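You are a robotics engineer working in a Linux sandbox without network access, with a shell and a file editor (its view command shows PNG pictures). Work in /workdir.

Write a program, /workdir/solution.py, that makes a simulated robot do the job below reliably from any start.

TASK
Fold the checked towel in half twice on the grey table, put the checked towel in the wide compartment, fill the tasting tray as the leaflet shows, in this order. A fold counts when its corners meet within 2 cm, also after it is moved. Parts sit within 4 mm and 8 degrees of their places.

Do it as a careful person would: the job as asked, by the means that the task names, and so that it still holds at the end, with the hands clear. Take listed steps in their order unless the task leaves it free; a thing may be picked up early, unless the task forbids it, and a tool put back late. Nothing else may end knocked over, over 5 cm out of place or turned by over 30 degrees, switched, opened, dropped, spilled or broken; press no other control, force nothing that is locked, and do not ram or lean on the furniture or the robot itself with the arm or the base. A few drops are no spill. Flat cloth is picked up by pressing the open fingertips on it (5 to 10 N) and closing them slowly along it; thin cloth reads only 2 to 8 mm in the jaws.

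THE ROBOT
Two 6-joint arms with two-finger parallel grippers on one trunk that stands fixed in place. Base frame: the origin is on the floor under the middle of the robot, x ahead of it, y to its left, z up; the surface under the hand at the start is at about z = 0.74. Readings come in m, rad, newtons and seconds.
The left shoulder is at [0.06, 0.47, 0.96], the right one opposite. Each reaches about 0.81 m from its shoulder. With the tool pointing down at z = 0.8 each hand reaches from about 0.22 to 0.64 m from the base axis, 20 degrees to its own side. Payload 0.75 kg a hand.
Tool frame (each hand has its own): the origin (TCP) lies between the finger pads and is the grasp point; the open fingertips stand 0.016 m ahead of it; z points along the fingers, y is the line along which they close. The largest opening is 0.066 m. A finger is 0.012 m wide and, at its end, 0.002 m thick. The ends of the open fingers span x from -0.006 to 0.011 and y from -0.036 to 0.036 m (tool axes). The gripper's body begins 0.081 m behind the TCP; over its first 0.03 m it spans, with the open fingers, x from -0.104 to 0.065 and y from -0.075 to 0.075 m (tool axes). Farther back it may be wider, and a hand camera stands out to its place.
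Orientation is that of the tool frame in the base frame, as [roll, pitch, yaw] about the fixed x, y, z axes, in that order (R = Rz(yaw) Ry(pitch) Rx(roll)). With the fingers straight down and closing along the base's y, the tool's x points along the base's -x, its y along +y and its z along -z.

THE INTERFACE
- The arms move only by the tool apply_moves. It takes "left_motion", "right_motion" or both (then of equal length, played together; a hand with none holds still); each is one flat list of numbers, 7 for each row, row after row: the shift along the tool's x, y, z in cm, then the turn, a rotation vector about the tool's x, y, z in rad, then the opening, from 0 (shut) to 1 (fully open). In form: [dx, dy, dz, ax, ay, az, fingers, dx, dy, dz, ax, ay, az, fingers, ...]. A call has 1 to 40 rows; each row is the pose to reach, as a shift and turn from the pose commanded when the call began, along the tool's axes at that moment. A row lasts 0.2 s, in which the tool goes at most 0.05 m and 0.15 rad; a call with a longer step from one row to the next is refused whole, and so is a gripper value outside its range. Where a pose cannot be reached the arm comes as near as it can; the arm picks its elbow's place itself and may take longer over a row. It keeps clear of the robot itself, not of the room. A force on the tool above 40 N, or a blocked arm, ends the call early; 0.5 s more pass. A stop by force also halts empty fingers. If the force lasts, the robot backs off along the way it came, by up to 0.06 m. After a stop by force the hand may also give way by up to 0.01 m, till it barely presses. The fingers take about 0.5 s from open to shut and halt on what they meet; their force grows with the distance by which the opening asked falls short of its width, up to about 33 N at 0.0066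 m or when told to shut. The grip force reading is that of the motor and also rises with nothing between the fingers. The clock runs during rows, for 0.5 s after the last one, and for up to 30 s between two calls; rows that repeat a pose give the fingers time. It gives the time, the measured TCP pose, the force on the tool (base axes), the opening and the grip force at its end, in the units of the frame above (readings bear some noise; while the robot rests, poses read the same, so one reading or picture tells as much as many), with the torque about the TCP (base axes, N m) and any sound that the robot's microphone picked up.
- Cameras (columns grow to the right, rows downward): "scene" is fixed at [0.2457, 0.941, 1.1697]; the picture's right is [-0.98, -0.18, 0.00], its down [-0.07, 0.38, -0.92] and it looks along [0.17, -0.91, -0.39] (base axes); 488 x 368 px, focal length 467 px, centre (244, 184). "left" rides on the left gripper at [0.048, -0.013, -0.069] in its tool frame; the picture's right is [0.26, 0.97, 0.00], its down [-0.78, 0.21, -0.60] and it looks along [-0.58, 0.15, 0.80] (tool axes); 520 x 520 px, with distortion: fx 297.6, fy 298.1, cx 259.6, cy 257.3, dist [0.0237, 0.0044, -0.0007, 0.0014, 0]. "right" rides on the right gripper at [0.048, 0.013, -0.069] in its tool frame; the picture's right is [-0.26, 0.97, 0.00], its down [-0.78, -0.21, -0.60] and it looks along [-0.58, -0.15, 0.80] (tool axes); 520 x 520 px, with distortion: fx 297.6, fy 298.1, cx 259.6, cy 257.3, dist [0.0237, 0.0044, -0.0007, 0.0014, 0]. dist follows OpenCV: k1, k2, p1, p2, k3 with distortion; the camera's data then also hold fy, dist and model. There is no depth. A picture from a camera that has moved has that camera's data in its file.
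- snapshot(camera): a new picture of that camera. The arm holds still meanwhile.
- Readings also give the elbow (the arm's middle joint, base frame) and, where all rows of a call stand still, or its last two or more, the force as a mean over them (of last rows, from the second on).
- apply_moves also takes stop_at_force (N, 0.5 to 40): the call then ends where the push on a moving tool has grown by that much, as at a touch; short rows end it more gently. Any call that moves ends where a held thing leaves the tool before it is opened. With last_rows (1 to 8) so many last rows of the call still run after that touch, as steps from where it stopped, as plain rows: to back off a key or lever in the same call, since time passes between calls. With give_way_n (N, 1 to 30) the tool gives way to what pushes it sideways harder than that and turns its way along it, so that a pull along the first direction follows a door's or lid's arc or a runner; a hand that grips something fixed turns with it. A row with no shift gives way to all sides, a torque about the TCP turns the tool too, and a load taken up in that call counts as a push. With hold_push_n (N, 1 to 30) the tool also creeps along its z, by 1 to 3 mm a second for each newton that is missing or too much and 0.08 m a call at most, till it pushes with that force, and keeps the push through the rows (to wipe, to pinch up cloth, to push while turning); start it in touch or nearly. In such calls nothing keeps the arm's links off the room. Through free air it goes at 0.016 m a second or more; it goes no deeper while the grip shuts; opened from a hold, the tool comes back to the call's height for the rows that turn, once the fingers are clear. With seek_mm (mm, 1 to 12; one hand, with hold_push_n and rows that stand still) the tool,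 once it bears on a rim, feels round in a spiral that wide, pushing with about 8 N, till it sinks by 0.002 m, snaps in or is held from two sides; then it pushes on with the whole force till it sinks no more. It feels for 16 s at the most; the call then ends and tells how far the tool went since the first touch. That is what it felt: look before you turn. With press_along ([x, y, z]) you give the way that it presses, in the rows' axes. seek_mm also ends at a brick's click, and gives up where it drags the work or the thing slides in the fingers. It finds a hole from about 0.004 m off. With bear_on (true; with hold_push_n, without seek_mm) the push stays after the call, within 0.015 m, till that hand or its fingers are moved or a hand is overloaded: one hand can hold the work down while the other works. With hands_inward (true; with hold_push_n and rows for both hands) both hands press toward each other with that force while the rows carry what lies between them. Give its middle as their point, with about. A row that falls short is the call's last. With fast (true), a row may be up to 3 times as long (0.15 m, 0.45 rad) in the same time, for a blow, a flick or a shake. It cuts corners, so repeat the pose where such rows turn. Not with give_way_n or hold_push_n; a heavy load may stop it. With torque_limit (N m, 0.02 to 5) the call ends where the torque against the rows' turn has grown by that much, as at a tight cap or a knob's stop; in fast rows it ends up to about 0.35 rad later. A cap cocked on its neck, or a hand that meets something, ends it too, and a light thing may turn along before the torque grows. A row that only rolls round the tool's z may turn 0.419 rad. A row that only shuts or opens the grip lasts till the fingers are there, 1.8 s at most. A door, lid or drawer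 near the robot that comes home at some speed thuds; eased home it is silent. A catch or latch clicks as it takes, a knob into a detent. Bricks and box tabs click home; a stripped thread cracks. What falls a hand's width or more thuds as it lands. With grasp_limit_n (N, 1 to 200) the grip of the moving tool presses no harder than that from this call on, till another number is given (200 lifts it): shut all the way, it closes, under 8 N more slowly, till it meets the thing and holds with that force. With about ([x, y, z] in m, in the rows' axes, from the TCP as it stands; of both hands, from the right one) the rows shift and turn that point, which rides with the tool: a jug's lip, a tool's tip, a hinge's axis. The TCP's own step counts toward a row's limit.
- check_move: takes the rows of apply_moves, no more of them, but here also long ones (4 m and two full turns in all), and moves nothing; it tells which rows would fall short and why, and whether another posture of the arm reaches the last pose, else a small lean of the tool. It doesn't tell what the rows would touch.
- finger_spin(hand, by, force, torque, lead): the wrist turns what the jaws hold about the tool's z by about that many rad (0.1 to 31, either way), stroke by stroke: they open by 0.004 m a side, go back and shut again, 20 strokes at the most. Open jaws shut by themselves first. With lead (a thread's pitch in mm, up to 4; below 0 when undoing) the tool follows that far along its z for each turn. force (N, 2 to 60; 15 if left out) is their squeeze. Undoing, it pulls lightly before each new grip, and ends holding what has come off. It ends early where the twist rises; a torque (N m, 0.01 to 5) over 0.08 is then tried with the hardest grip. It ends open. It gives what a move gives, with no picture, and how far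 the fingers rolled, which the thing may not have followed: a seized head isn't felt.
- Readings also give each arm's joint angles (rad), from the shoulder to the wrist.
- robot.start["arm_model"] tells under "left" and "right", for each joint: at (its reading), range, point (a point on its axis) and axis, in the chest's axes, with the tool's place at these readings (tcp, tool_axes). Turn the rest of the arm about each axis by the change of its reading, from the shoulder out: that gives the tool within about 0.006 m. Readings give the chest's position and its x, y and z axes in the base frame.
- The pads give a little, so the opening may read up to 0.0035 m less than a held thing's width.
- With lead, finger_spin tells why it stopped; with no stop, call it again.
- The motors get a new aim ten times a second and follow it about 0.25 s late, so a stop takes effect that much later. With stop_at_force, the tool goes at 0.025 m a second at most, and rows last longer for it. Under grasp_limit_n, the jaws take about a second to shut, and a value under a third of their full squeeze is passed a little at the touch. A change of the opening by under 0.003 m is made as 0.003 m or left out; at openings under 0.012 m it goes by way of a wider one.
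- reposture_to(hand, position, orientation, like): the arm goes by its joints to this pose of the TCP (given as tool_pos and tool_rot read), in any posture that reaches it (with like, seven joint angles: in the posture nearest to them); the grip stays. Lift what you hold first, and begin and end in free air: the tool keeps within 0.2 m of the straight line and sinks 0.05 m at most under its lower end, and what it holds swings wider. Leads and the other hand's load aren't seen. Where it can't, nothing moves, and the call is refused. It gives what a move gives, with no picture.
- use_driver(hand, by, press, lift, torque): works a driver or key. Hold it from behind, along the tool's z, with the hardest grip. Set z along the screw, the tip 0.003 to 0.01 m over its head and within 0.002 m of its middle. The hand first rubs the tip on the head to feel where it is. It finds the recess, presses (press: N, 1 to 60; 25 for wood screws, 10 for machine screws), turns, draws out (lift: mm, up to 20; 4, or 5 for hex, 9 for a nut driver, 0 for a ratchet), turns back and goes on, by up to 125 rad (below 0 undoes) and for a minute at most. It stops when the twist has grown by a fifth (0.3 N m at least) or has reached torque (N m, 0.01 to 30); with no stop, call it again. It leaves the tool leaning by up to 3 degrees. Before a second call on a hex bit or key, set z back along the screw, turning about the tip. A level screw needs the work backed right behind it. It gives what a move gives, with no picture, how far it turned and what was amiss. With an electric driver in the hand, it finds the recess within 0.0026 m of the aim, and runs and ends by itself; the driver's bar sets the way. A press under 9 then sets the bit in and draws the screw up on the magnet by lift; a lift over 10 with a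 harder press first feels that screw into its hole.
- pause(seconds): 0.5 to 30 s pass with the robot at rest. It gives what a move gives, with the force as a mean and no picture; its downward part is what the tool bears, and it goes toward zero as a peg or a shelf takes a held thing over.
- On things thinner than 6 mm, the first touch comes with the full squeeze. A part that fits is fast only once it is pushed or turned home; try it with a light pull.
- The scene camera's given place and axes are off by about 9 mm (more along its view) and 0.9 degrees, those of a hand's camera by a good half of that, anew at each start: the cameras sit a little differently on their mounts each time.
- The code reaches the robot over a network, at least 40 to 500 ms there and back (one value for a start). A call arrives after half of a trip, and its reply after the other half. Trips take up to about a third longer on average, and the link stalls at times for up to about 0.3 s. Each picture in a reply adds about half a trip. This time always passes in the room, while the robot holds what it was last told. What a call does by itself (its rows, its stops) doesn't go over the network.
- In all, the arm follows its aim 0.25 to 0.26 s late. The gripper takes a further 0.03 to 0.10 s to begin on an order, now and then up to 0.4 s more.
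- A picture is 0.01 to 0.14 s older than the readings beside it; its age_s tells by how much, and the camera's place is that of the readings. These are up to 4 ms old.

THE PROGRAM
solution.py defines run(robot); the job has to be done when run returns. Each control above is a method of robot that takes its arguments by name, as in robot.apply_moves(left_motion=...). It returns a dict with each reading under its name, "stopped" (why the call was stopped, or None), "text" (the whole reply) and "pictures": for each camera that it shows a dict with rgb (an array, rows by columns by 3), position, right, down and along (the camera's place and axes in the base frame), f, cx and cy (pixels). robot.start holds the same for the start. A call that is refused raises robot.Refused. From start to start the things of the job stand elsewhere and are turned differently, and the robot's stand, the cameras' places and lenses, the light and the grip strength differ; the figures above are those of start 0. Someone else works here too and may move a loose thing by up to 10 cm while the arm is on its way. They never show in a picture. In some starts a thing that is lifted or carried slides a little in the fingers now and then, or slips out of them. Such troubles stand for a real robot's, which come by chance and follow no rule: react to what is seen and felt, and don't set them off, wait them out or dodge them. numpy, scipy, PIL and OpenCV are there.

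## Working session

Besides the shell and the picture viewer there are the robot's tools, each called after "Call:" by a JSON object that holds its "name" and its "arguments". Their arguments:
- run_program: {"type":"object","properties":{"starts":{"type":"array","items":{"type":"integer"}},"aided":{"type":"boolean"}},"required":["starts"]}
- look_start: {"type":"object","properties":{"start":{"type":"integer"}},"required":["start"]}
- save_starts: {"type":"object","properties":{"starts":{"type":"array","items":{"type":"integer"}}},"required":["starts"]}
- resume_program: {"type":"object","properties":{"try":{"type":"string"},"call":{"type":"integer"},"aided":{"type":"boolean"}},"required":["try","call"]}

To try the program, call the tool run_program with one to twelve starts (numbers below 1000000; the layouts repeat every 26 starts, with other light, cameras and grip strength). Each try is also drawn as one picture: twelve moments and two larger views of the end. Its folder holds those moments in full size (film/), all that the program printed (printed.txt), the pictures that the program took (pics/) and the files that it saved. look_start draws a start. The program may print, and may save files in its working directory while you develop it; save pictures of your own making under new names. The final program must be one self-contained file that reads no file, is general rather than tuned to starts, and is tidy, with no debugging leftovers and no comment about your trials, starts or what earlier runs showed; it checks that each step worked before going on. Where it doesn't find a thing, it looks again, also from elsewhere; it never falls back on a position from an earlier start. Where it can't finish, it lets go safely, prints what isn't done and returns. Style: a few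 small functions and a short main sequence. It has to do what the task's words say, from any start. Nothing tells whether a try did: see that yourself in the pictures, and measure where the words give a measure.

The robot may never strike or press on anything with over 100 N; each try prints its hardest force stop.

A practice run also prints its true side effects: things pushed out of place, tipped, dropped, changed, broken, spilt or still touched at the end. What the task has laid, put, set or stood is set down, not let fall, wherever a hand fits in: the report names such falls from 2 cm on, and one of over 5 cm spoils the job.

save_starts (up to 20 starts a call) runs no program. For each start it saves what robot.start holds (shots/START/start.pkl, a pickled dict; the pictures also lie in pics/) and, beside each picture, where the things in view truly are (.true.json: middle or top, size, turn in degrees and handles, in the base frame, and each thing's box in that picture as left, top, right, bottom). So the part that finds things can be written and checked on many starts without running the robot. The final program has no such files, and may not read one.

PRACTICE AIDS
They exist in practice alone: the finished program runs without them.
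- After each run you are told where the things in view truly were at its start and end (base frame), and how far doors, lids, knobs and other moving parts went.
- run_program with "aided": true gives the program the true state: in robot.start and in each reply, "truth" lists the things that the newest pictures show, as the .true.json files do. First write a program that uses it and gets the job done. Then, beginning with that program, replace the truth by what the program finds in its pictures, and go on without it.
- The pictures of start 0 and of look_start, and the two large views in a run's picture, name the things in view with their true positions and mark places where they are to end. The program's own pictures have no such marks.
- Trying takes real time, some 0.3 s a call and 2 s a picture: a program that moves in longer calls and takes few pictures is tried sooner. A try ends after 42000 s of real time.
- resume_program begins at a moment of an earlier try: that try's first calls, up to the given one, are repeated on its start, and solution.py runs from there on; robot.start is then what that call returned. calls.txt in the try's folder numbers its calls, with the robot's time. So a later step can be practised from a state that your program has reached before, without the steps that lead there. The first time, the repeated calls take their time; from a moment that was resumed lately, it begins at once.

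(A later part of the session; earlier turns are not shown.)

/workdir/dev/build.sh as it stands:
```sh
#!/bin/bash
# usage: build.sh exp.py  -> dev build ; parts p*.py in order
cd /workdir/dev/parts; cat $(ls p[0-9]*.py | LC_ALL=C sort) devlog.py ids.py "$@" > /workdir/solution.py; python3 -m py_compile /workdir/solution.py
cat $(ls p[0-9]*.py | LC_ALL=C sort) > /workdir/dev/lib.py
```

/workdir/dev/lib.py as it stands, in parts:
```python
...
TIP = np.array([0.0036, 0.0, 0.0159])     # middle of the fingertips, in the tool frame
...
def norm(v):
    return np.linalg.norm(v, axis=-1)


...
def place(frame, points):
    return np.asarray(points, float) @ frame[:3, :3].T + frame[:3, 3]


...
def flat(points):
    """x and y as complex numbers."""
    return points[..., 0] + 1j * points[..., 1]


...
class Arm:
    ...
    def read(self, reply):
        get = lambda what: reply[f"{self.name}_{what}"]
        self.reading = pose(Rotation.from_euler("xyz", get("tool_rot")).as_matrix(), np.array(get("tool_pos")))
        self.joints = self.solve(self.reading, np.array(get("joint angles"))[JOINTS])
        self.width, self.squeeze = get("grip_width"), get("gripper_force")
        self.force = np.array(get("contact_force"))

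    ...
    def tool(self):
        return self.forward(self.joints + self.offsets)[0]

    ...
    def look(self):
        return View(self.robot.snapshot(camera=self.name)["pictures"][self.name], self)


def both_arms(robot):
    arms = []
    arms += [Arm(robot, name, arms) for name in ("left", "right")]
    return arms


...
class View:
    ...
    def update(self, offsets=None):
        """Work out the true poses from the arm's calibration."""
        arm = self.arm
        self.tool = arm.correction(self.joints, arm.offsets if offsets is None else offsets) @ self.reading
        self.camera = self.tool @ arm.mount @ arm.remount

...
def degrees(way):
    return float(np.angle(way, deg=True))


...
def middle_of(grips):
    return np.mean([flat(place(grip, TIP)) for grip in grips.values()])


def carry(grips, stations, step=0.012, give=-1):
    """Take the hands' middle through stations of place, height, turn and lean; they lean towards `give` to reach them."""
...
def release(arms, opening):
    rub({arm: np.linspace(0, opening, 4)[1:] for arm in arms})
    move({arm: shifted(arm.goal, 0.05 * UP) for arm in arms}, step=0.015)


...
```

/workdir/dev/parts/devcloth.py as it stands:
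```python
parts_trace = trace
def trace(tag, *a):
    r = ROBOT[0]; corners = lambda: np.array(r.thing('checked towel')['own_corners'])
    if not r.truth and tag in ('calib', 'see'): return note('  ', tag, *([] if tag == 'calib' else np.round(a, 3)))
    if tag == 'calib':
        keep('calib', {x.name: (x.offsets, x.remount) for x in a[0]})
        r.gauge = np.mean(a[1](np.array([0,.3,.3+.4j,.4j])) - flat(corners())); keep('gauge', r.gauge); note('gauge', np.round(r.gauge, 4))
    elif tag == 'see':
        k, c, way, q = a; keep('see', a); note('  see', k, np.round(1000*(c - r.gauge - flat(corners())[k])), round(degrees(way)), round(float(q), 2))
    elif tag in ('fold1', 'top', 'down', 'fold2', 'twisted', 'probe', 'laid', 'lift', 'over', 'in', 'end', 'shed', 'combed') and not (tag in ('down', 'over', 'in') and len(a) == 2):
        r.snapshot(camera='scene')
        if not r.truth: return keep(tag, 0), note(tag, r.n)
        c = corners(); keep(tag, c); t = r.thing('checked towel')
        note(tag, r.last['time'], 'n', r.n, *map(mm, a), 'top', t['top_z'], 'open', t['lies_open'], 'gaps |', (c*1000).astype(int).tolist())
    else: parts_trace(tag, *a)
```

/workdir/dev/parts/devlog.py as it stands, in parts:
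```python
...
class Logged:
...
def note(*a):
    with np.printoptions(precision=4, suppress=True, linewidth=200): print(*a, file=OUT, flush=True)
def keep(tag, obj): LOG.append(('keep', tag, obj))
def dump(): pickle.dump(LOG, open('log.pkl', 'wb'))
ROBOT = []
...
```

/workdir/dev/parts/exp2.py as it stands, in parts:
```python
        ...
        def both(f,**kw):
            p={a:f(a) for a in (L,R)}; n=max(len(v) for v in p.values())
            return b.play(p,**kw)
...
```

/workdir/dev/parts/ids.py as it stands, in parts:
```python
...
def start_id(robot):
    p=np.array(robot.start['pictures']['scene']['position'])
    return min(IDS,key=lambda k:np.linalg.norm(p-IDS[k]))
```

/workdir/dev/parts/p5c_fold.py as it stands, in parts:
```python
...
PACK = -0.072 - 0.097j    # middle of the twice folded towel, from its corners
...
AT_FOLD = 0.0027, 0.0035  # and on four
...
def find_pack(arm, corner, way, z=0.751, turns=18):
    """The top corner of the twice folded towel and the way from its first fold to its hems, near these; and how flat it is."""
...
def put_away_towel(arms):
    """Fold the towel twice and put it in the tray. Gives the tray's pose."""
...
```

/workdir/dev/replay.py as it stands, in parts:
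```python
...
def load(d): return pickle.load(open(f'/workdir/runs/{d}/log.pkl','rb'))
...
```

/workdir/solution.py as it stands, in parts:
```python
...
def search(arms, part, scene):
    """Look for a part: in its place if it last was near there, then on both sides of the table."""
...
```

```bash
cd /workdir/dev && python3 fl.py 040; python3 sp.py 040; cat > allst.py <<'E'
"""per-stage offsets (in the strip frame) of each try"""
import sys,glob,pickle,numpy as np
fl=lambda p:p[:,0]+1j*p[:,1]
gap=lambda e:1e3*max(np.linalg.norm(a-b) for a in e for b in e)
for run in sys.argv[1:]:
  for d in sorted(glob.glob(f'../runs/{run}_start*'),key=lambda d:int(d.split('start')[1])):
    K={}
    for e in pickle.load(open(d+'/log.pkl','rb'))[1:]:
        if e[0]=='keep': K[e[1]]=e[2]
    if 'end' not in K: print(run,d[-3:],'unfinished'); continue
    c=fl(K['fold1'])*1e3; s='%s %3s f1 R %3.0f,%3.0f L %3.0f,%3.0f'%(run,d.split('start')[1],(c[1]-c[0]).real,(c[1]-c[0]).imag,(c[2]-c[3]).real,(c[2]-c[3]).imag)
    for k,r in (('fold2',1),('twisted',1j),('end',1j)):
        c=fl(K[k])*1e3/r; s+=' | %s'%k[:3]+''.join(' %3.0f,%3.0f'%((c[i]-c[2]).real,(c[i]-c[2]).imag) for i in (0,1,3))+' [%2.0f]'%gap(K[k])
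    print(s)
E
python3 allst.py 037 038 040
```

```text
 040 27 10N ov 49.3 57.7 in 82.1 70.4 | Fz  8.4  7.3 rise 0.7 d   2  -0 w 4.4 4.4 v 37 [ 15] -2,-8 11,-4 -4,-6 
 040 31 10N ov 49.9 55.3 in 81.9 71.1 | Fz 12.3  7.1 rise 0.7 d   5  -3 w 4.4 4.2 v 30 [ 16] -2,-8 9,-4 -6,-6 
 040 33 10N ov 49.7 58.7 in 82.7 71.7 | Fz 12.1 21.8 rise 0.3 d   4 -11 w 4.3 4.0 v 31 [ 14] -5,-10 8,-11 0,-8 
 040 30 10N ov 54.2 62.5 in 83.4 72.6 | Fz 10.9 16.2 rise 0.2 d   6  -8 w 4.4 4.2 v 30 [ 19] -4,10 11,-2 -1,-6 
 040 67 10N ov 50.2 57.2 in 81.1 74.1 | Fz 10.4 15.5 rise 0.7 d   1  -8 w 6.8 6.1 v 32 [ 14] 3,-9 10,-6 -3,-6 
 040 32 10N ov 47.9 53.1 in 81.2 74.3 | Fz 12.9 22.6 rise 0.4 d   6 -15 w 4.7 4.3 v 32 [ 18] -6,5 9,-3 -4,-5 
 040 56 10N ov 48.1 54.5 in 87.6 75.8 | Fz  9.6  9.2 rise 0.7 d   5  -5 w 4.0 4.0 v 30 [ 23] 0,-8 12,-5 -10,-5 
 040 28 10N ov 45.7 56.1 in 86.8 76.2 | Fz 12.3 16.1 rise 0.4 d   3  -6 w 4.4 4.2 v 32 [ 12] -3,-8 9,-7 2,-8 
 040 54 10N ov 46.0 54.3 in 86.0 76.3 | Fz 13.6 14.0 rise 0.3 d   5  -5 w 4.3 3.8 v 32 [ 14] -3,-13 7,-11 -4,-7 
 040 65 10N ov 48.4 54.7 in 83.6 76.9 | Fz 10.6  9.0 rise 0.5 d   5  -3 w 5.5 5.5 v 32 [ 14] 5,-6 11,-5 -3,-6 
 040 29 10N ov 49.5 55.9 in 86.5 78.8 | Fz 11.9 20.6 rise 1.1 d   6 -14 w 7.3 6.3 v 32 [ 15] 2,-12 10,-8 -4,-6 
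 040 26 10N ov 47.5 52.8 in 88.1 80.3 | Fz 11.5 18.4 rise 0.9 d   2  -6 w 5.3 4.9 v 32 [ 19] 4,-11 13,-8 -6,-5 
                   040 26 ov 58 47 | rise  1.0 Fz 11 12 dy   0 | w  4.2  3.6  3.6 sq 33 | hem 107 112 112| c0  -1, -3 c1  -1, -2 c3   2, -1 S  4 [18>16] 
                   040 27 ov 49 45 | rise  1.0 Fz 13 12 dy  -0 | w  3.7  3.3  3.3 sq 30 | hem 114 111 111| c0  -3,  3 c1  -3, -2 c3   6,  7 S 13 [14>12] 
                   040 28 ov 49 50 | rise  0.8 Fz 13  9 dy  -1 | w  7.3  6.2  6.5 sq 22 | hem 129 122 113| c0  -2, -6 c1  -2, -9 c3   2,  5 S 15 [12>17] 
                   040 29 ov 61 51 | rise  0.5 Fz 14 20 dy  -8 | w  8.9  7.9  7.9 sq 17 | hem 121 125 123| c0  -2, -3 c1  -1, -5 c3   1,  1 S  6 [15> 9] 
                   040 30 ov 47 48 | rise  0.8 Fz 12 13 dy  -4 | w  3.5  3.2  3.2 sq 32 | hem 118 114 107| c0   1, -4 c1  -2, -6 c3   5,  3 S 11 [21>25] 
                   040 31 ov 56 47 | rise  0.8 Fz 12 14 dy  -7 | w  7.1  5.0  5.0 sq 21 | hem 112 116 117| c0   1,  2 c1   0, -1 c3   0,  4 S  5 [17>13] 
                   040 32 ov 49 49 | rise  1.0 Fz 13 12 dy  -5 | w  6.5  3.4  3.4 sq 34 | hem 117 114 108| c0   5,  1 c1  -1, -1 c3   6,  7 S 11 [21>20] 
                   040 33 ov 43 46 | rise  0.7 Fz 12 14 dy  -3 | w  8.1  3.7  3.7 sq 32 | hem 122 121 112| c0  -3, -1 c1  -2, -1 c3   1,  2 S  5 [15>15] 
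                   040 54 ov 49 45 | rise -0.1 Fz 12 14 dy  -5 | w  8.4  3.8  3.8 sq 33 | hem 127 127 113| c0  -8,-10 c1  -2, -8 c3   5,  4 S 19 [14>16] 
                   040 56 ov 59 47 | rise  1.2 Fz 13 14 dy  -3 | w  9.2  3.2  3.2 sq 33 | hem 108 118 130| c0   7, 13 c1   0, -4 c3   0, -0 S 18 [22>24] 
                   040 65 ov 53 42 | rise -0.2 Fz 14 25 dy -13 | w 10.8  9.8  8.2 sq 14 | hem 135 136 131| c0  -3, -9 c1  -1, -8 c3   1,  2 S 12 [14> 8] 
                   040 67 ov 55 47 | rise  0.5 Fz 14 13 dy  -2 | w  6.8  5.8  6.1 sq 20 | hem 125 120 121| c0  -2, -1 c1  -4, -6 c3   4,  7 S 15 [14>12] 
037   0 f1 R   8,  7 L   4,  7 | fol   6,-11  13, -9  -5, -7 [18] | twi   4, -8  12,-10  -5, -5 [18] | end   3,-10  10, -8  -5, -8 [16]
037   2 f1 R   8,  7 L   1,  7 | fol  -4, -9   5, -6  -1, -6 [11] | twi  -5, -9   5, -6  -1, -7 [11] | end  -7, -3  -2, -3   2,-10 [13]
037   3 f1 R  11,  7 L   0,  8 | fol  -2,-13  10,-11   0, -9 [15] | twi  -5,-10   9,-11   0, -8 [15] | end  -4,-10   5,-10   1, -9 [11]
037   4 f1 R  14,  8 L   4,  7 | fol  -4, -8  13, -7  -4, -7 [18] | twi  -4, -7  12, -6  -4, -7 [17] | end   0, -6  14, -2  15,-19 [24]
037   5 f1 R  10,  8 L   5,  7 | fol   2,-10  13, -9  -5, -7 [18] | twi   1, -9  13, -9  -5, -7 [18] | end   5, -9  14, -8   1,-15 [16]
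037   7 f1 R   8,  8 L   0,  5 | fol   2,-12   9,-10   0, -6 [13] | twi   2, -9   9,-10   1, -6 [13] | end -20,  4  -4, -5   8, -7 [30]
037   9 f1 R   6,  7 L   6,  5 | fol   5,-15  11,-25  -7, -4 [28] | twi   6,-13  11,-20  -6, -5 [23] | end   3,-12   9,-16  -5, -5 [18]
037  14 f1 R   6,  5 L   6,  5 | fol   4, -9  12, -8  -5, -5 [17] | twi   3, -7  10, -7  -6, -5 [16] | end  -4, -7   8, -7  -6, -7 [14]
037  16 f1 R   8,  8 L   2,  9 | fol   4,-14  12,-14  -2, -8 [18] | twi   3,-14  10,-14  -2, -8 [17] | end  -4, -7   6, -9   1, -9 [11]
037  18 f1 R   8,  6 L   5,  5 | fol   4, -8  11, -7  -6, -5 [17] | twi   3, -8  10, -7  -6, -5 [16] | end   0, -9   6, -5  -7, -6 [13]
037  20 f1 R   8,  8 L   5,  3 | fol   4,-14  11,-15  -4, -3 [19] | twi   2,-10   8,-11  -5, -3 [16] | end  -5, -5   5, -7  -1, -6 [10]
037  21 f1 R   8,  6 L   5,  6 | fol   1,-15  10,-13  -6, -6 [18] | twi   1,-14  10,-13  -5, -6 [17] | end  -2,-11   8,-12  -3, -7 [15]
038   1 f1 R   7,  5 L  15,  4 | fol   5, -7  10, -2 -13, -3 [23] | twi   4, -7   9, -2 -14, -4 [23] | end  -2, -6   3, -2 -10, -5 [14]
038   6 f1 R   9,  7 L   1,  8 | fol   1, -5  11, -6  -2, -8 [13] | twi  -1, -1   9, -8  -3, -8 [15] | end  -6, -3   0, -3   5,-13 [18]
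038   8 f1 R  10,  8 L  -1,  9 | fol   2, -8  12, -7   0, -8 [14] | twi   1, -6  11, -6   0, -8 [13] | end  -2, -5   8, -5   1,-10 [11]
038  10 f1 R  12, 10 L   3,  5 | fol  -7, -2   8, -1  -2, -7 [16] | twi  -7, -1   7, -1  -2, -7 [15] | end -18, -5  -1, -1   9,-11 [29]
038  11 f1 R   7,  6 L   2,  5 | fol   4,-10  10, -6  -3, -6 [13] | twi   4, -9   9, -5  -2, -6 [11] | end  -5, -5   4, -3  -5, -8 [10]
038  12 f1 R   7,  6 L   1,  7 | fol   8,-11  13, -9  -1, -7 [16] | twi   6, -8  12, -9  -2, -7 [15] | end  -3, -5  10,-10   0, -7 [14]
038  13 f1 R   9,  7 L   4,  9 | fol   0,  0  11, -3  -4, -7 [16] | twi  -1,  0  10, -3  -4, -8 [15] | end  -2,  1   9, -2  -5, -8 [15]
038  15 f1 R   9,  6 L   5,  6 | fol   3,  4  16, -1  -6, -6 [23] | twi   2,  3  15,  0  -5, -7 [21] | end  -5,  5  10,  3   5,-12 [20]
038  17 f1 R  10,  8 L   0,  7 | fol   1,-10  11, -8   0, -7 [14] | twi   1, -9  10, -8   0, -8 [13] | end   0, -8   6, -6   1, -9 [ 9]
038  19 f1 R   6,  5 L   4,  6 | fol   3, -8  14, -9  -4, -6 [18] | twi   3, -4  14, -7  -3, -6 [17] | end   0, -5   8, -4   2, -9 [ 9]
038  22 f1 R   7,  5 L   5,  5 | fol   5, -6  11, -5  -5, -5 [16] | twi   4, -7  10, -5  -5, -5 [15] | end  -1, -6   7, -3  -5, -7 [13]
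038  23 f1 R   7,  5 L   5,  6 | fol  -2, 12  13,  1  -6, -4 [20] | twi  -1, 12  13,  0  -5, -5 [19] | end  -1,  7   7,  2  -1, -9 [17]
040  26 f1 R   8,  5 L   5,  5 | fol   4,-11  13, -8  -6, -5 [19] | twi   3, -8  12, -8  -5, -4 [18] | end   0, -7  10, -7  -6, -6 [16]
040  27 f1 R  12,  8 L   4,  7 | fol  -2, -8  11, -4  -4, -6 [15] | twi  -3, -7  10, -4  -4, -6 [14] | end   0, -4   8, -1   3,-12 [12]
040  28 f1 R  11, 10 L  -2,  7 | fol  -3, -8   9, -7   2, -8 [12] | twi  -2, -7  10, -6   2, -8 [12] | end  -8, -5   1, -4   7,-10 [17]
040  29 f1 R   8,  6 L   5,  5 | fol   2,-12  10, -8  -5, -6 [15] | twi   1,-10  10, -7  -5, -6 [15] | end  -2, -8   5, -6  -4, -7 [ 9]
040  30 f1 R  11,  8 L   0,  7 | fol  -4, 10  11, -2  -1, -7 [19] | twi  -4, 11  12, -2   0, -7 [21] | end  -8, 10   6,  0   3,-12 [25]
040  31 f1 R  11,  5 L   7,  6 | fol  -2, -8   9, -4  -7, -6 [16] | twi  -2, -6   9, -3  -8, -6 [17] | end   0, -7   8, -3  -4, -6 [13]
040  32 f1 R   7,  5 L   4,  7 | fol  -6,  6   9, -3  -4, -6 [18] | twi  -7,  8   9, -4  -4, -6 [21] | end  -6,  3   8, -3   3,-12 [20]
040  33 f1 R  11,  9 L   0,  8 | fol  -5,-10   8,-11   0, -8 [14] | twi  -6, -8   8,-12   0, -9 [15] | end  -7, -5   7,-10   2,-10 [15]
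040  54 f1 R  10,  8 L   4,  6 | fol  -3,-13   7,-11  -4, -7 [14] | twi  -3,-13   7,-11  -4, -7 [14] | end -13, -5  -1, -9   0,-12 [16]
040  56 f1 R  12,  6 L  10,  5 | fol   0, -8  12, -5 -11, -5 [23] | twi  -1, -7  12, -5 -10, -5 [22] | end  12,-14   8, -5 -10, -5 [24]
040  65 f1 R   7,  6 L   3,  6 | fol   5, -6  11, -5  -3, -6 [14] | twi   5, -6  11, -4  -3, -6 [14] | end  -4, -3   3, -3  -1, -7 [ 8]
040  67 f1 R   7,  7 L   2,  7 | fol   3, -9  10, -7  -3, -6 [14] | twi   3, -9  11, -8  -2, -7 [14] | end   2, -7   5, -4   5,-11 [12]
```

```bash
cd /workdir/dev; cat parts/exp37.py | head -8; cat > sp2.py <<'E'
"""spine: where along the spine, and shear by stage (strip frame, rel. c2)"""
import sys,glob,pickle,numpy as np
from lib import *
class R:
    def __init__(s,st): s.start=st
T=[]
for run in sys.argv[1:]:
  for d in sorted(glob.glob(f'../runs/{run}_start*'),key=lambda d:int(d.split('start')[1])):
    log=pickle.load(open(d+'/log.pkl','rb')); arms=both_arms(R(log[0][1])); right=arms[1]; K={}; seq=[]; W={}; P={}
    for e in log[1:]:
        if e[0]=='keep':
            K[e[1]]=e[2]; W[e[1]]=right.width; P[e[1]]=right.tip
            if e[1]=='calib': right.offsets,right.remount=e[2]['right']
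            if e[1]=='twisted': seq=[]
            if e[1]=='see' and 'lift' not in K: way=e[2][2]
            continue
        if 'right_tool_pos' in e[2]: right.read(e[2])
        if 'twisted' in K and e[0]=='apply_moves' and 'lift' not in K: seq.append((e,right.tool.copy(),right.width,right.force.copy()))
    if 'in' not in K: continue
    V=K.get('V',{}); V=V.get('AT_FOLD') or V.get('s') or list(V.values())[-1:] 
    k=[k for k,q in enumerate(seq) if q[0][1].get('hold_push_n')][0]; g=K['gauge']; m=max(k+1,len(seq)-2)
    F=lambda q:place(q[1],[TIP+[0,q[2]/2,0],TIP-[0,q[2]/2,0]])
    c=flat(K['twisted'])+g; inner=flat(max(F(seq[k]),key=lambda p:p[1])); o=lambda p,i:1e3*(p-c[i])/way
    tip=flat(place(seq[m][1],TIP)); dd=1e3*(tip-inner)/way
    s='%s %2s way %3.0f p %3.0f %3.0f %3.0f ov %2.0f %2.0f %2.0f %2.0f d %3.0f,%3.0f w %4.1f %3.1f'%(run,d.split('start')[1],degrees(way),*[-o(inner,i).imag for i in (0,2,3)],*[o(inner,i).real+150 for i in range(4)],dd.real,dd.imag,1e3*seq[m][2],1e3*W['in'])
    for st in ('lift','over','in','end'):
        e=flat(K[st]); sh=lambda i:1e3*((e[i]-e[2])/1j-(c[i]-c[2])/way)
        if st in('lift','over','end'): s+=' |'+''.join(' %3.0f,%3.0f'%(sh(i).real,sh(i).imag) for i in (0,1,3))
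    S=max(abs(sh(a)-sh(b)) for a in range(4) for b in range(4))
    T.append((S,s+' S %2.0f %s'%(S,str(V)[:18])))
for v,s in sorted(T): print(s)
E
python3 sp2.py 037 038 040
```

```text
V0 = dict(fearly=.0045, fforce=10, fover=.047, early=.00355, limit=0); V = dict(V0)
def plan_edge(edge, out, early, overlap=0.047):
    early, late = early if np.ndim(early) else (early, .00355)
    path = []
    for width in CLOSING * JAWS:
        high = np.interp(width, [.033, .047], [late, early])
        roll = np.arcsin(min(high / max(width, 1e-6), np.sin(np.radians(15))))
        outer = edge + out * (width * np.cos(roll) - overlap)
038 13 way  91 p 106 106  98 ov 54 43 53 57 d  -5, -7 w  6.6 3.8 |   3, -1   2,  1   1, -0 |  -0, -0   1,  1   0, -0 |  -1,  1  -1,  1  -1, -0 S  1 (0.0027, 0.0035)
037  0 way  81 p 105 112 107 ov 56 48 62 66 d  -2, -4 w  8.0 3.9 |   5, -6  -0, -1  -1, -0 |   1, -3  -0,  1  -1, -0 |  -2, -3  -3, -0  -1, -2 S  4 [0]
040 26 way  87 p 106 114 109 ov 52 43 55 60 d   0, -2 w  4.2 3.6 |   5, -3   2, -2  -1, -2 |   1, -1  -0, -1  -1, -2 |  -3,  1  -2,  0  -1, -2 S  4 []
037 18 way  88 p 106 114 109 ov 55 48 58 64 d  -4, -6 w  8.3 7.2 |   3, -2   1,  1  -0, -1 |   1, -3  -1,  1  -0, -2 |  -3, -1  -4,  2  -1, -1 S  5 [0]
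037  9 way  88 p 105 118 113 ov 51 46 58 63 d  -2, -7 w  3.7 3.7 |   2, -1   1,  2  -0,  0 |   0, -0   0,  3  -0, -1 |  -4,  1  -3,  4   1,  0 S  5 [0]
040 31 way  89 p 108 114 108 ov 52 42 51 58 d  -6, -6 w  7.1 5.0 |   4, -2   1, -0   1,  0 |   4, -2   1, -1   2,  0 |   2, -1  -1, -0   4,  0 S  5 []
038  8 way  89 p 109 115 107 ov 54 44 55 55 d  -4, -6 w  7.0 3.5 |   6, -2   3,  1   1, -0 |  -0, -0   1,  2   3, -1 |  -3,  1  -3,  1   1, -2 S  5 (0.0027, 0.0035)
040 33 way  89 p 106 114 105 ov 51 37 46 45 d  -3, -4 w  8.1 3.7 |   3, -1   1,  1  -0,  2 |  -0,  2   1,  3   1,  1 |  -1,  3  -1,  2   2, -1 S  5 []
037  3 way  88 p 107 117 109 ov 55 41 51 50 d  -2, -4 w  5.9 3.2 |   6, -3   2, -1  -1, -0 |   5, -1  -1,  1  -0, -0 |   1,  0  -4,  1   1, -1 S  5 [0]
038 17 way  87 p 107 116 108 ov 52 43 53 53 d  -4, -6 w  8.4 7.3 |   2, -1   1,  0  -1,  1 |   1, -0  -1,  0  -0, -0 |  -2,  1  -4,  1   1, -1 S  6 (0.0027, 0.0035)
038 22 way  88 p 104 111 106 ov 51 45 55 60 d  -5, -7 w  7.4 4.7 |   3, -1   1,  1  -0, -1 |  -1, -0  -0,  1  -0, -1 |  -5,  1  -3,  2  -0, -2 S  6 (0.0027, 0.0035)
040 29 way  87 p 108 118 111 ov 56 48 58 63 d  -7, -4 w  8.9 7.9 |   3, -1   2, -2   1,  0 |   0,  1  -1, -1  -0,  0 |  -4,  2  -5,  0   1, -1 S  6 []
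037 21 way  88 p 108 122 116 ov 55 46 56 61 d  -8, -6 w 10.3 3.9 |   4, -1   1,  1  -0,  0 |   0,  1   1,  1  -0,  0 |  -4,  3  -3,  1   2, -1 S  7 [0]
037 14 way  89 p 104 111 106 ov 50 43 54 59 d  -7, -3 w  7.9 4.3 |   3, -3   1, -0  -0,  0 |  -4, -1  -0, -0  -1, -1 |  -7, -0  -2, -0  -0, -2 S  7 [0]
037  5 way  89 p 104 113 106 ov 47 35 48 53 d  -7, -3 w  7.6 6.5 |   6, -1   3, -0  -0,  0 |   5, -1   2,  1   5, -5 |   4, -0   1,  1   6, -8 S 10 [0]
038 11 way  89 p 105 114 108 ov 54 50 59 60 d  -6, -6 w  9.0 3.8 |   3, -0   1,  1  -0,  0 |  -5,  4  -2,  2  -2, -1 |  -9,  4  -5,  2  -3, -2 S 10 (0.0027, 0.0035)
038  1 way  89 p 105 112 107 ov 50 45 54 68 d  -8, -4 w  9.4 8.3 |   3, -1  -0,  1   1, -1 |  -2,  1  -4,  1   3,  1 |  -6,  1  -6, -0   4, -1 S 10 (0.0027, 0.0035)
040 32 way  89 p 107 100  93 ov 54 38 47 51 d  -5, -8 w  6.5 3.4 |   4, -4   2,  2   1,  0 |   2, -6  -0,  1   4, -3 |   1, -5  -1,  1   7, -6 S 10 []
038 12 way  86 p 105 112 105 ov 51 45 58 59 d  -3, -4 w  6.7 3.5 |   2, -4   1, -2  -1,  0 |  -7,  2  -1, -2   0,  0 | -10,  3  -3, -2   1,  0 S 11 (0.0018, 0.003)
038 23 way  89 p 108  96  91 ov 49 35 48 53 d  -3, -2 w  6.4 3.7 |   7, -6   0,  1  -1,  0 |  -1, -5  -6,  2   1, -4 |   0, -5  -6,  2   4, -4 S 11 (0.0018, 0.003)
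040 30 way  91 p 104  93  86 ov 53 37 49 49 d  -4, -7 w  3.5 3.2 |   2, -3   1,  1   1, -0 |  -3, -2  -4,  2   1, -3 |  -4, -1  -6,  2   3, -5 S 12 []
037  2 way  89 p 105 114 107 ov 54 44 49 50 d  -3, -4 w  7.4 3.7 |   5, -2   2, -0  -0,  1 |  -0,  3  -3,  2   3, -2 |  -2,  6  -7,  3   3, -3 S 12 [0]
040 65 way  91 p 101 107 101 ov 47 41 52 55 d -13, -4 w 10.8 8.2 |   5, -2   1, -1   1, -0 |  -7,  3  -7,  2   2, -0 |  -9,  3  -8,  1   2, -1 S 12 []
040 27 way  87 p 103 110 104 ov 50 37 47 51 d  -0, -4 w  3.7 3.3 |   7, -2   3, -1  -1, -1 |   8,  0   2,  0   7, -5 |   3,  3  -2,  2   7, -6 S 12 []
038 19 way  90 p 100 104  98 ov 52 41 55 58 d  -7, -8 w  3.8 3.6 |   5, -4   1,  1  -0, -1 |   1, -1  -3,  3   2, -1 |  -3, -1  -6,  3   5, -3 S 12 (0.0018, 0.003)
037 16 way  86 p 100 113 105 ov 48 41 52 53 d  -4, -3 w  5.4 3.6 |   2, -0   2,  1  -2,  0 |  -5,  6  -3,  4   0,  0 |  -8,  7  -5,  4   2, -1 S 13 [0]
037 20 way  84 p  99 109 105 ov 46 40 50 54 d  -4, -4 w  9.0 4.2 |   2, -1  -0, -1  -0, -0 |  -5,  3  -1,  3   3, -2 |  -8,  5  -4,  3   4, -2 S 14 [0]
040 28 way  89 p 107 114 106 ov 55 43 53 51 d  -1, -7 w  7.3 6.5 |   4, -2   1, -0   1, -0 |  -4,  0  -7,  1   3, -1 |  -6,  2  -9,  2   5, -2 S 14 []
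040 67 way  89 p 109 118 111 ov 52 44 55 57 d  -2, -4 w  6.8 6.1 |   7, -0   2,  2  -0,  0 |   2, -0  -3,  2   5, -4 |  -1,  2  -6,  4   7, -4 S 15 []
040 56 way  89 p 106 113 107 ov 52 39 51 61 d  -3, -8 w  9.2 3.2 |  13, -5   1,  1  -1, -1 |  18, -8  -1, -0  -1, -1 |  13, -7  -4, -0  -0,  0 S 18 []
038 15 way  91 p 106 103  96 ov 52 39 54 59 d  -2, -6 w  7.9 4.6 |   3,  1   3,  2  -1, -0 |  -7,  0  -6,  3   9, -4 |  -7,  2  -5,  3  10, -5 S 19 (0.0018, 0.003)
038  6 way  80 p 104 105  96 ov 50 39 49 51 d  -2, -4 w  7.7 4.6 |   4, -6   1, -2  -1,  0 |  -2, -3  -7,  3   7, -3 |  -5, -2 -10,  3   7, -5 S 19 (0.0018, 0.003)
040 54 way  89 p 104 117 110 ov 50 40 47 51 d  -4, -5 w  8.4 3.8 |   4, -1   3, -1   1, -1 |  -9,  7  -5,  2   2, -3 | -10,  8  -8,  2   4, -5 S 19 []
038 10 way  89 p 102 103  96 ov 49 35 42 43 d  -4, -5 w  7.6 3.7 |  -0, -2   1,  1  -0,  0 |  -7, -4  -5,  1  10, -3 | -11, -4  -8, -0  11, -4 S 22 (0.0018, 0.003)
037  4 way  89 p 105 112 105 ov 53 37 49 53 d  -5, -8 w  6.9 3.5 |   6, -2   3,  2   1, -1 |   9,  2   5,  5  21, -8 |   4,  1   2,  4  19,-12 S 23 [0]
037  7 way  87 p 103 112 106 ov 50 42 52 51 d  -3, -3 w  8.7 3.6 |   3, -3   0, -1  -1, -0 | -20,  7 -12,  2   3, -0 | -23, 13 -14,  4   7, -1 S 32 [0]
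```

```bash
cd /workdir/dev && grep -n "flap =\|held.real - flap" ../runs/037_start0/solution.py ../runs/038_start1/solution.py ../runs/040_start26/solution.py | cut -c1-150; cat > opt.py <<'E'
import sys,glob,pickle,re,numpy as np,itertools
S=[]
for run in sys.argv[1:]:
  for d in sorted(glob.glob(f'../runs/{run}_start*')):
    src=open(d+'/solution.py').read(); flap=float(re.search(r'flap = ([\d.]+)',src)[1]); aim=float(re.search(r'corner \+ \(([\d.]+) - held.real',src)[1])
    K={e[1]:e[2] for e in pickle.load(open(d+'/log.pkl','rb'))[1:] if e[0]=='keep'}
    if 'end' not in K: continue
    out=[]
    for k,r in (('fold2',1),('twisted',1j),('end',1j)):
        p=K[k]*1e3; c=(p[:,0]+1j*p[:,1])/r; c[:2]+=1e3*((.0095-aim)+1j*(flap-.0555)); out.append(np.c_[c.real,c.imag,p[:,2]])
    S.append(out)
S=np.array(S); print(S.shape)
from scipy.stats import norm as N
for name,pairs in (('all',list(itertools.combinations(range(4),2))),('pairs',[(0,1),(2,3),(0,3),(1,2)])):
  print(name)
  for dy in (3,1.5,0,-1.5,-3,-4.5):
    row=''
    for dx in (-4.5,-3,-1.5,0,1.5,3):
        P=S.copy(); P[:,:,:2,0]+=dx; P[:,:,:2,1]+=dy
        g=np.max([np.linalg.norm(P[:,:,a]-P[:,:,b],axis=-1) for a,b in pairs],0)
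        w=np.maximum(np.minimum(g[:,0],g[:,1]),g[:,2])
        row+='  %.2f/%.2f'%(N.cdf((20-w)/2).mean(),N.cdf((20-g[:,2])/2).mean())
    print('%4.1f'%dy,row)
E
python3 opt.py 037 038 040
```

```text
../runs/037_start0/solution.py:986:    flap = 0.058 if 0.026 < held.imag < 0.041 else (held.imag - 0.004) % CHECK + 0.025
../runs/037_start0/solution.py:988:    goal, yaw = corner + (0.011 - held.real - flap * 1j) * way, yaw + degrees(way)
../runs/038_start1/solution.py:990:    flap = 0.0555 if 0.026 < held.imag < 0.041 else (held.imag - 0.004) % CHECK + 0.025
../runs/038_start1/solution.py:992:    goal, yaw = corner + (0.011 - held.real - flap * 1j) * way, yaw + degrees(way)
../runs/040_start26/solution.py:990:    flap = 0.0555 if 0.026 < held.imag < 0.041 else (held.imag - 0.004) % CHECK + 0.025
../runs/040_start26/solution.py:992:    goal, yaw = corner + (0.0095 - held.real - flap * 1j) * way, yaw + degrees(way)
(36, 3, 4, 3)
all
 3.0   0.72/0.72  0.73/0.74  0.74/0.76  0.74/0.77  0.71/0.78  0.66/0.76
 1.5   0.74/0.74  0.75/0.76  0.76/0.78  0.76/0.80  0.74/0.80  0.67/0.80
 0.0   0.75/0.76  0.76/0.78  0.77/0.80  0.77/0.82  0.75/0.83  0.68/0.82
-1.5   0.75/0.77  0.77/0.80  0.78/0.82  0.78/0.84  0.75/0.84  0.68/0.83
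-3.0   0.75/0.78  0.78/0.81  0.79/0.83  0.78/0.84  0.74/0.85  0.66/0.83
-4.5   0.75/0.78  0.77/0.81  0.78/0.84  0.76/0.84  0.72/0.84  0.63/0.82
pairs
 3.0   0.72/0.72  0.74/0.74  0.76/0.76  0.77/0.77  0.77/0.79  0.77/0.80
 1.5   0.74/0.74  0.76/0.76  0.78/0.78  0.79/0.80  0.79/0.81  0.79/0.82
 0.0   0.75/0.76  0.77/0.78  0.79/0.80  0.80/0.82  0.80/0.83  0.79/0.84
-1.5   0.76/0.77  0.78/0.80  0.80/0.82  0.81/0.84  0.80/0.85  0.78/0.85
-3.0   0.76/0.79  0.79/0.81  0.80/0.83  0.81/0.85  0.80/0.85  0.76/0.85
-4.5   0.77/0.79  0.79/0.82  0.80/0.84  0.80/0.85  0.77/0.85  0.72/0.83
```

```bash
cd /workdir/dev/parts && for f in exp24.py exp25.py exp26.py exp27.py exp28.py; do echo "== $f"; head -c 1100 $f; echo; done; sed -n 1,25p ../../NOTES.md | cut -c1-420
```

```text
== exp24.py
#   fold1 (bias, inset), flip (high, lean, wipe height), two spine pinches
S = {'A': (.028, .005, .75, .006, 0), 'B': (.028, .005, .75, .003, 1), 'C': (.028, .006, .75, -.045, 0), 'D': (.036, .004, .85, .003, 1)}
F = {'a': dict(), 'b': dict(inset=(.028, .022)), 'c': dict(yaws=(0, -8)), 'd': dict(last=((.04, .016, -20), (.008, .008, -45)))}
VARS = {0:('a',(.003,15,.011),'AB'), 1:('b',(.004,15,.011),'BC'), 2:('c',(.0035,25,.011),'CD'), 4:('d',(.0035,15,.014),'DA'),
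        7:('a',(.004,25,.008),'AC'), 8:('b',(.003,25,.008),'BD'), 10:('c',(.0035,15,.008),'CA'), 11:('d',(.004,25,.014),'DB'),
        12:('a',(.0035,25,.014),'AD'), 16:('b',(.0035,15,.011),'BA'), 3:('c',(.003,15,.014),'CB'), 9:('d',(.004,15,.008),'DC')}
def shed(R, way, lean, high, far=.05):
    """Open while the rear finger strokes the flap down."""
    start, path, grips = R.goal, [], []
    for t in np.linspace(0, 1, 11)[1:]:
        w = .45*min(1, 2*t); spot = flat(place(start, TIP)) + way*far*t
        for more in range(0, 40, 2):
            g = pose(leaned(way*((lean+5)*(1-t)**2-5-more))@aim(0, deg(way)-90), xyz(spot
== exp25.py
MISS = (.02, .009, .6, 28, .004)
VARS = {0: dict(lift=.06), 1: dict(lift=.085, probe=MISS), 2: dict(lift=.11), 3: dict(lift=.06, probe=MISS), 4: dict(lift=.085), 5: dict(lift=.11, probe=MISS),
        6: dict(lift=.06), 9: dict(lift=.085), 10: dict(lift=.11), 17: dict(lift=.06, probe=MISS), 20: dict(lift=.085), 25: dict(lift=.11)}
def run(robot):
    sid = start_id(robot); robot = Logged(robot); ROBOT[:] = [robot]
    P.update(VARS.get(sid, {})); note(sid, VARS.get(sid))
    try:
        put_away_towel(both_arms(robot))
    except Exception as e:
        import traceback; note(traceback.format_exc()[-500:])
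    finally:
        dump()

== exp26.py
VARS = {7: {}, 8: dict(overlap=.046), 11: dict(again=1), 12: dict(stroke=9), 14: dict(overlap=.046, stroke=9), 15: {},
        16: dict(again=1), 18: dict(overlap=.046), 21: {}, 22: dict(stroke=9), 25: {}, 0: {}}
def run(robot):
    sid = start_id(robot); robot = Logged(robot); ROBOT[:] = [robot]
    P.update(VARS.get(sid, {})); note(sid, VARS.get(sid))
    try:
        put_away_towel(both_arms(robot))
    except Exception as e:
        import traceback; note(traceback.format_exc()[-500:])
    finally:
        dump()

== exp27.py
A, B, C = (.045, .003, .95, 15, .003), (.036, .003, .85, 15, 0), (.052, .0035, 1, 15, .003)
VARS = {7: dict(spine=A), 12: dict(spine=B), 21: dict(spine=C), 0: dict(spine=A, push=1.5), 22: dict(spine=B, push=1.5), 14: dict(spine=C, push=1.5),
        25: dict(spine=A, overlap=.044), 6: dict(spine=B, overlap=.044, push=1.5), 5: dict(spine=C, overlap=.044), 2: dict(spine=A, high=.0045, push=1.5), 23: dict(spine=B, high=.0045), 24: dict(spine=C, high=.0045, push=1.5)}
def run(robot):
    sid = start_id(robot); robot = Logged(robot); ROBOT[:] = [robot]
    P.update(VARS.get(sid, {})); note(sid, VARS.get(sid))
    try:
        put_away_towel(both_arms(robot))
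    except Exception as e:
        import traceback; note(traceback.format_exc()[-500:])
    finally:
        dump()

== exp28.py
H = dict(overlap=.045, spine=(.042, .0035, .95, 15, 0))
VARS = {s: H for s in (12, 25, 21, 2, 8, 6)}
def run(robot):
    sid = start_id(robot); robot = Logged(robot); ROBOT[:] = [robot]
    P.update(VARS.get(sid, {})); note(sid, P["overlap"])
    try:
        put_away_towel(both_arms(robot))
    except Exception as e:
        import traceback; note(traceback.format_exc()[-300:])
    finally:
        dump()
```

```bash
cd /workdir/dev && sed -i 's/flap = 0.0555 if/flap = 0.0575 if/' parts/p5c_fold.py && cat > parts/exp41.py <<'E'
V = dict(ov=.047, high=0)
VARS = {s: (dict(ov=.050, high=.185), dict(ov=.051, high=0))[k % 2] for k, s in enumerate((4, 7, 10, 30, 34, 35, 36, 37, 38, 39, 6, 15))}
_ep = edge_pinch
def edge_pinch(e, o, h): return _ep(e, o, h, V['ov'] if h is AT_FOLD else .047)
def stow(arm, grips, yaw, middle):
    if V['high']:
        start, H = middle_of(grips), V['high']
        carry(grips, [(start + 0.02j, 0.085, 0, 0), (start + 0.03j, H, yaw, 0), (middle + 0.15j, H, yaw, 0)], 0.015)
        trace("probe"); arm.both[0].look()
        carry(grips, [(middle + 0.115j, 0.14, yaw, 0), (middle + 0.05j, 0.085, yaw, 0)], 0.015)
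    else:
        carry(grips, [(middle_of(grips) - 0.02j, 0.085, 0, 0), (middle + 0.05j, 0.085, yaw, 0)], 0.015)
    trace("over"); arm.both[0].look()
    carry(grips, [(middle - 0.002j, 0.06, yaw, 0), (middle - 0.042j, 0.03, yaw, 0), (middle - 0.042j, 0.016, yaw, 0)], 0.015)
    trace("in")
    release([arm], 0.45)
    find_pack(arm, middle - 1j * PACK, 1j, 0.759)
    trace("end")
def run(robot):
    sid = start_id(robot); robot = Logged(robot); ROBOT[:] = [robot]
    V.update(VARS.get(sid, {})); note(sid, V); keep('V', dict(s=tuple(V.values())))
    try:
        put_away_towel(both_arms(robot))
    except Exception as e:
        import traceback; note(traceback.format_exc()[-300:])
    finally:
        dump()
E
./build.sh devcloth.py exp41.py && cat dry25.py | head -40
```

```text
import os,sys; sys.path.insert(0,'/workdir'); os.makedirs('/tmp/dry',exist_ok=True)
from fake import *; from truth import *
os.chdir('/tmp/dry'); import solution as S
S.Arm.lead=lambda s,j: np.zeros(6); P0=dict(getattr(S,"P",{})); S.W=float(os.environ.get("W",.004))
for s in (map(int,sys.argv[1:]) if sys.argv[1:] else S.VARS):
    P0 and S.P.update(P0)
    st=start(s); T=truth(s); T.setdefault('tasting tray',dict(name='tasting tray',centre=[.41,-.355,.755])); st['truth']=list(T.values()); c=S.flat(np.array(T['checked towel']['own_corners']))
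    S.survey_towel=lambda arms: ((lambda p: c[0]+p*(c[1]-c[0])/abs(c[1]-c[0])), [])
    tr=T['tasting tray']['centre']
    S.find_tray=lambda views: S.upright(np.array([tr[0],tr[1],.74]))
    S.find_checks=lambda views,corner,way,*a: (corner,complex(way),1.0) if abs(np.angle(way)-1.2)>1e-6 else (corner+(way-1j)*S.PACK,1j,1.0); S.note=lambda *a: print(*a) if 'Trace' in str(a) or 'Failed' in str(a) or 'Error' in str(a) else None
    S.dump=lambda: None; S.fill_tray=lambda *a: None; S.park=lambda *a: None
    r=fake_robot(S,st); S.run(r); print(s,round(r.t),np.round(tr,3))
```

```bash
cd /workdir/dev && timeout 550 python3 dry25.py 4 10 34 36 38 6 32 31 2>&1 | tail -12
```

```text
4 105 [ 0.41  -0.355  0.755]
10 105 [ 0.41  -0.355  0.755]
34 106 [ 0.41  -0.355  0.755]
36 105 [ 0.41  -0.355  0.755]
38 106 [ 0.41  -0.355  0.755]
6 106 [ 0.51  -0.355  0.755]
32 105 [ 0.51  -0.355  0.755]
31 105 [ 0.46  -0.405  0.755]
```

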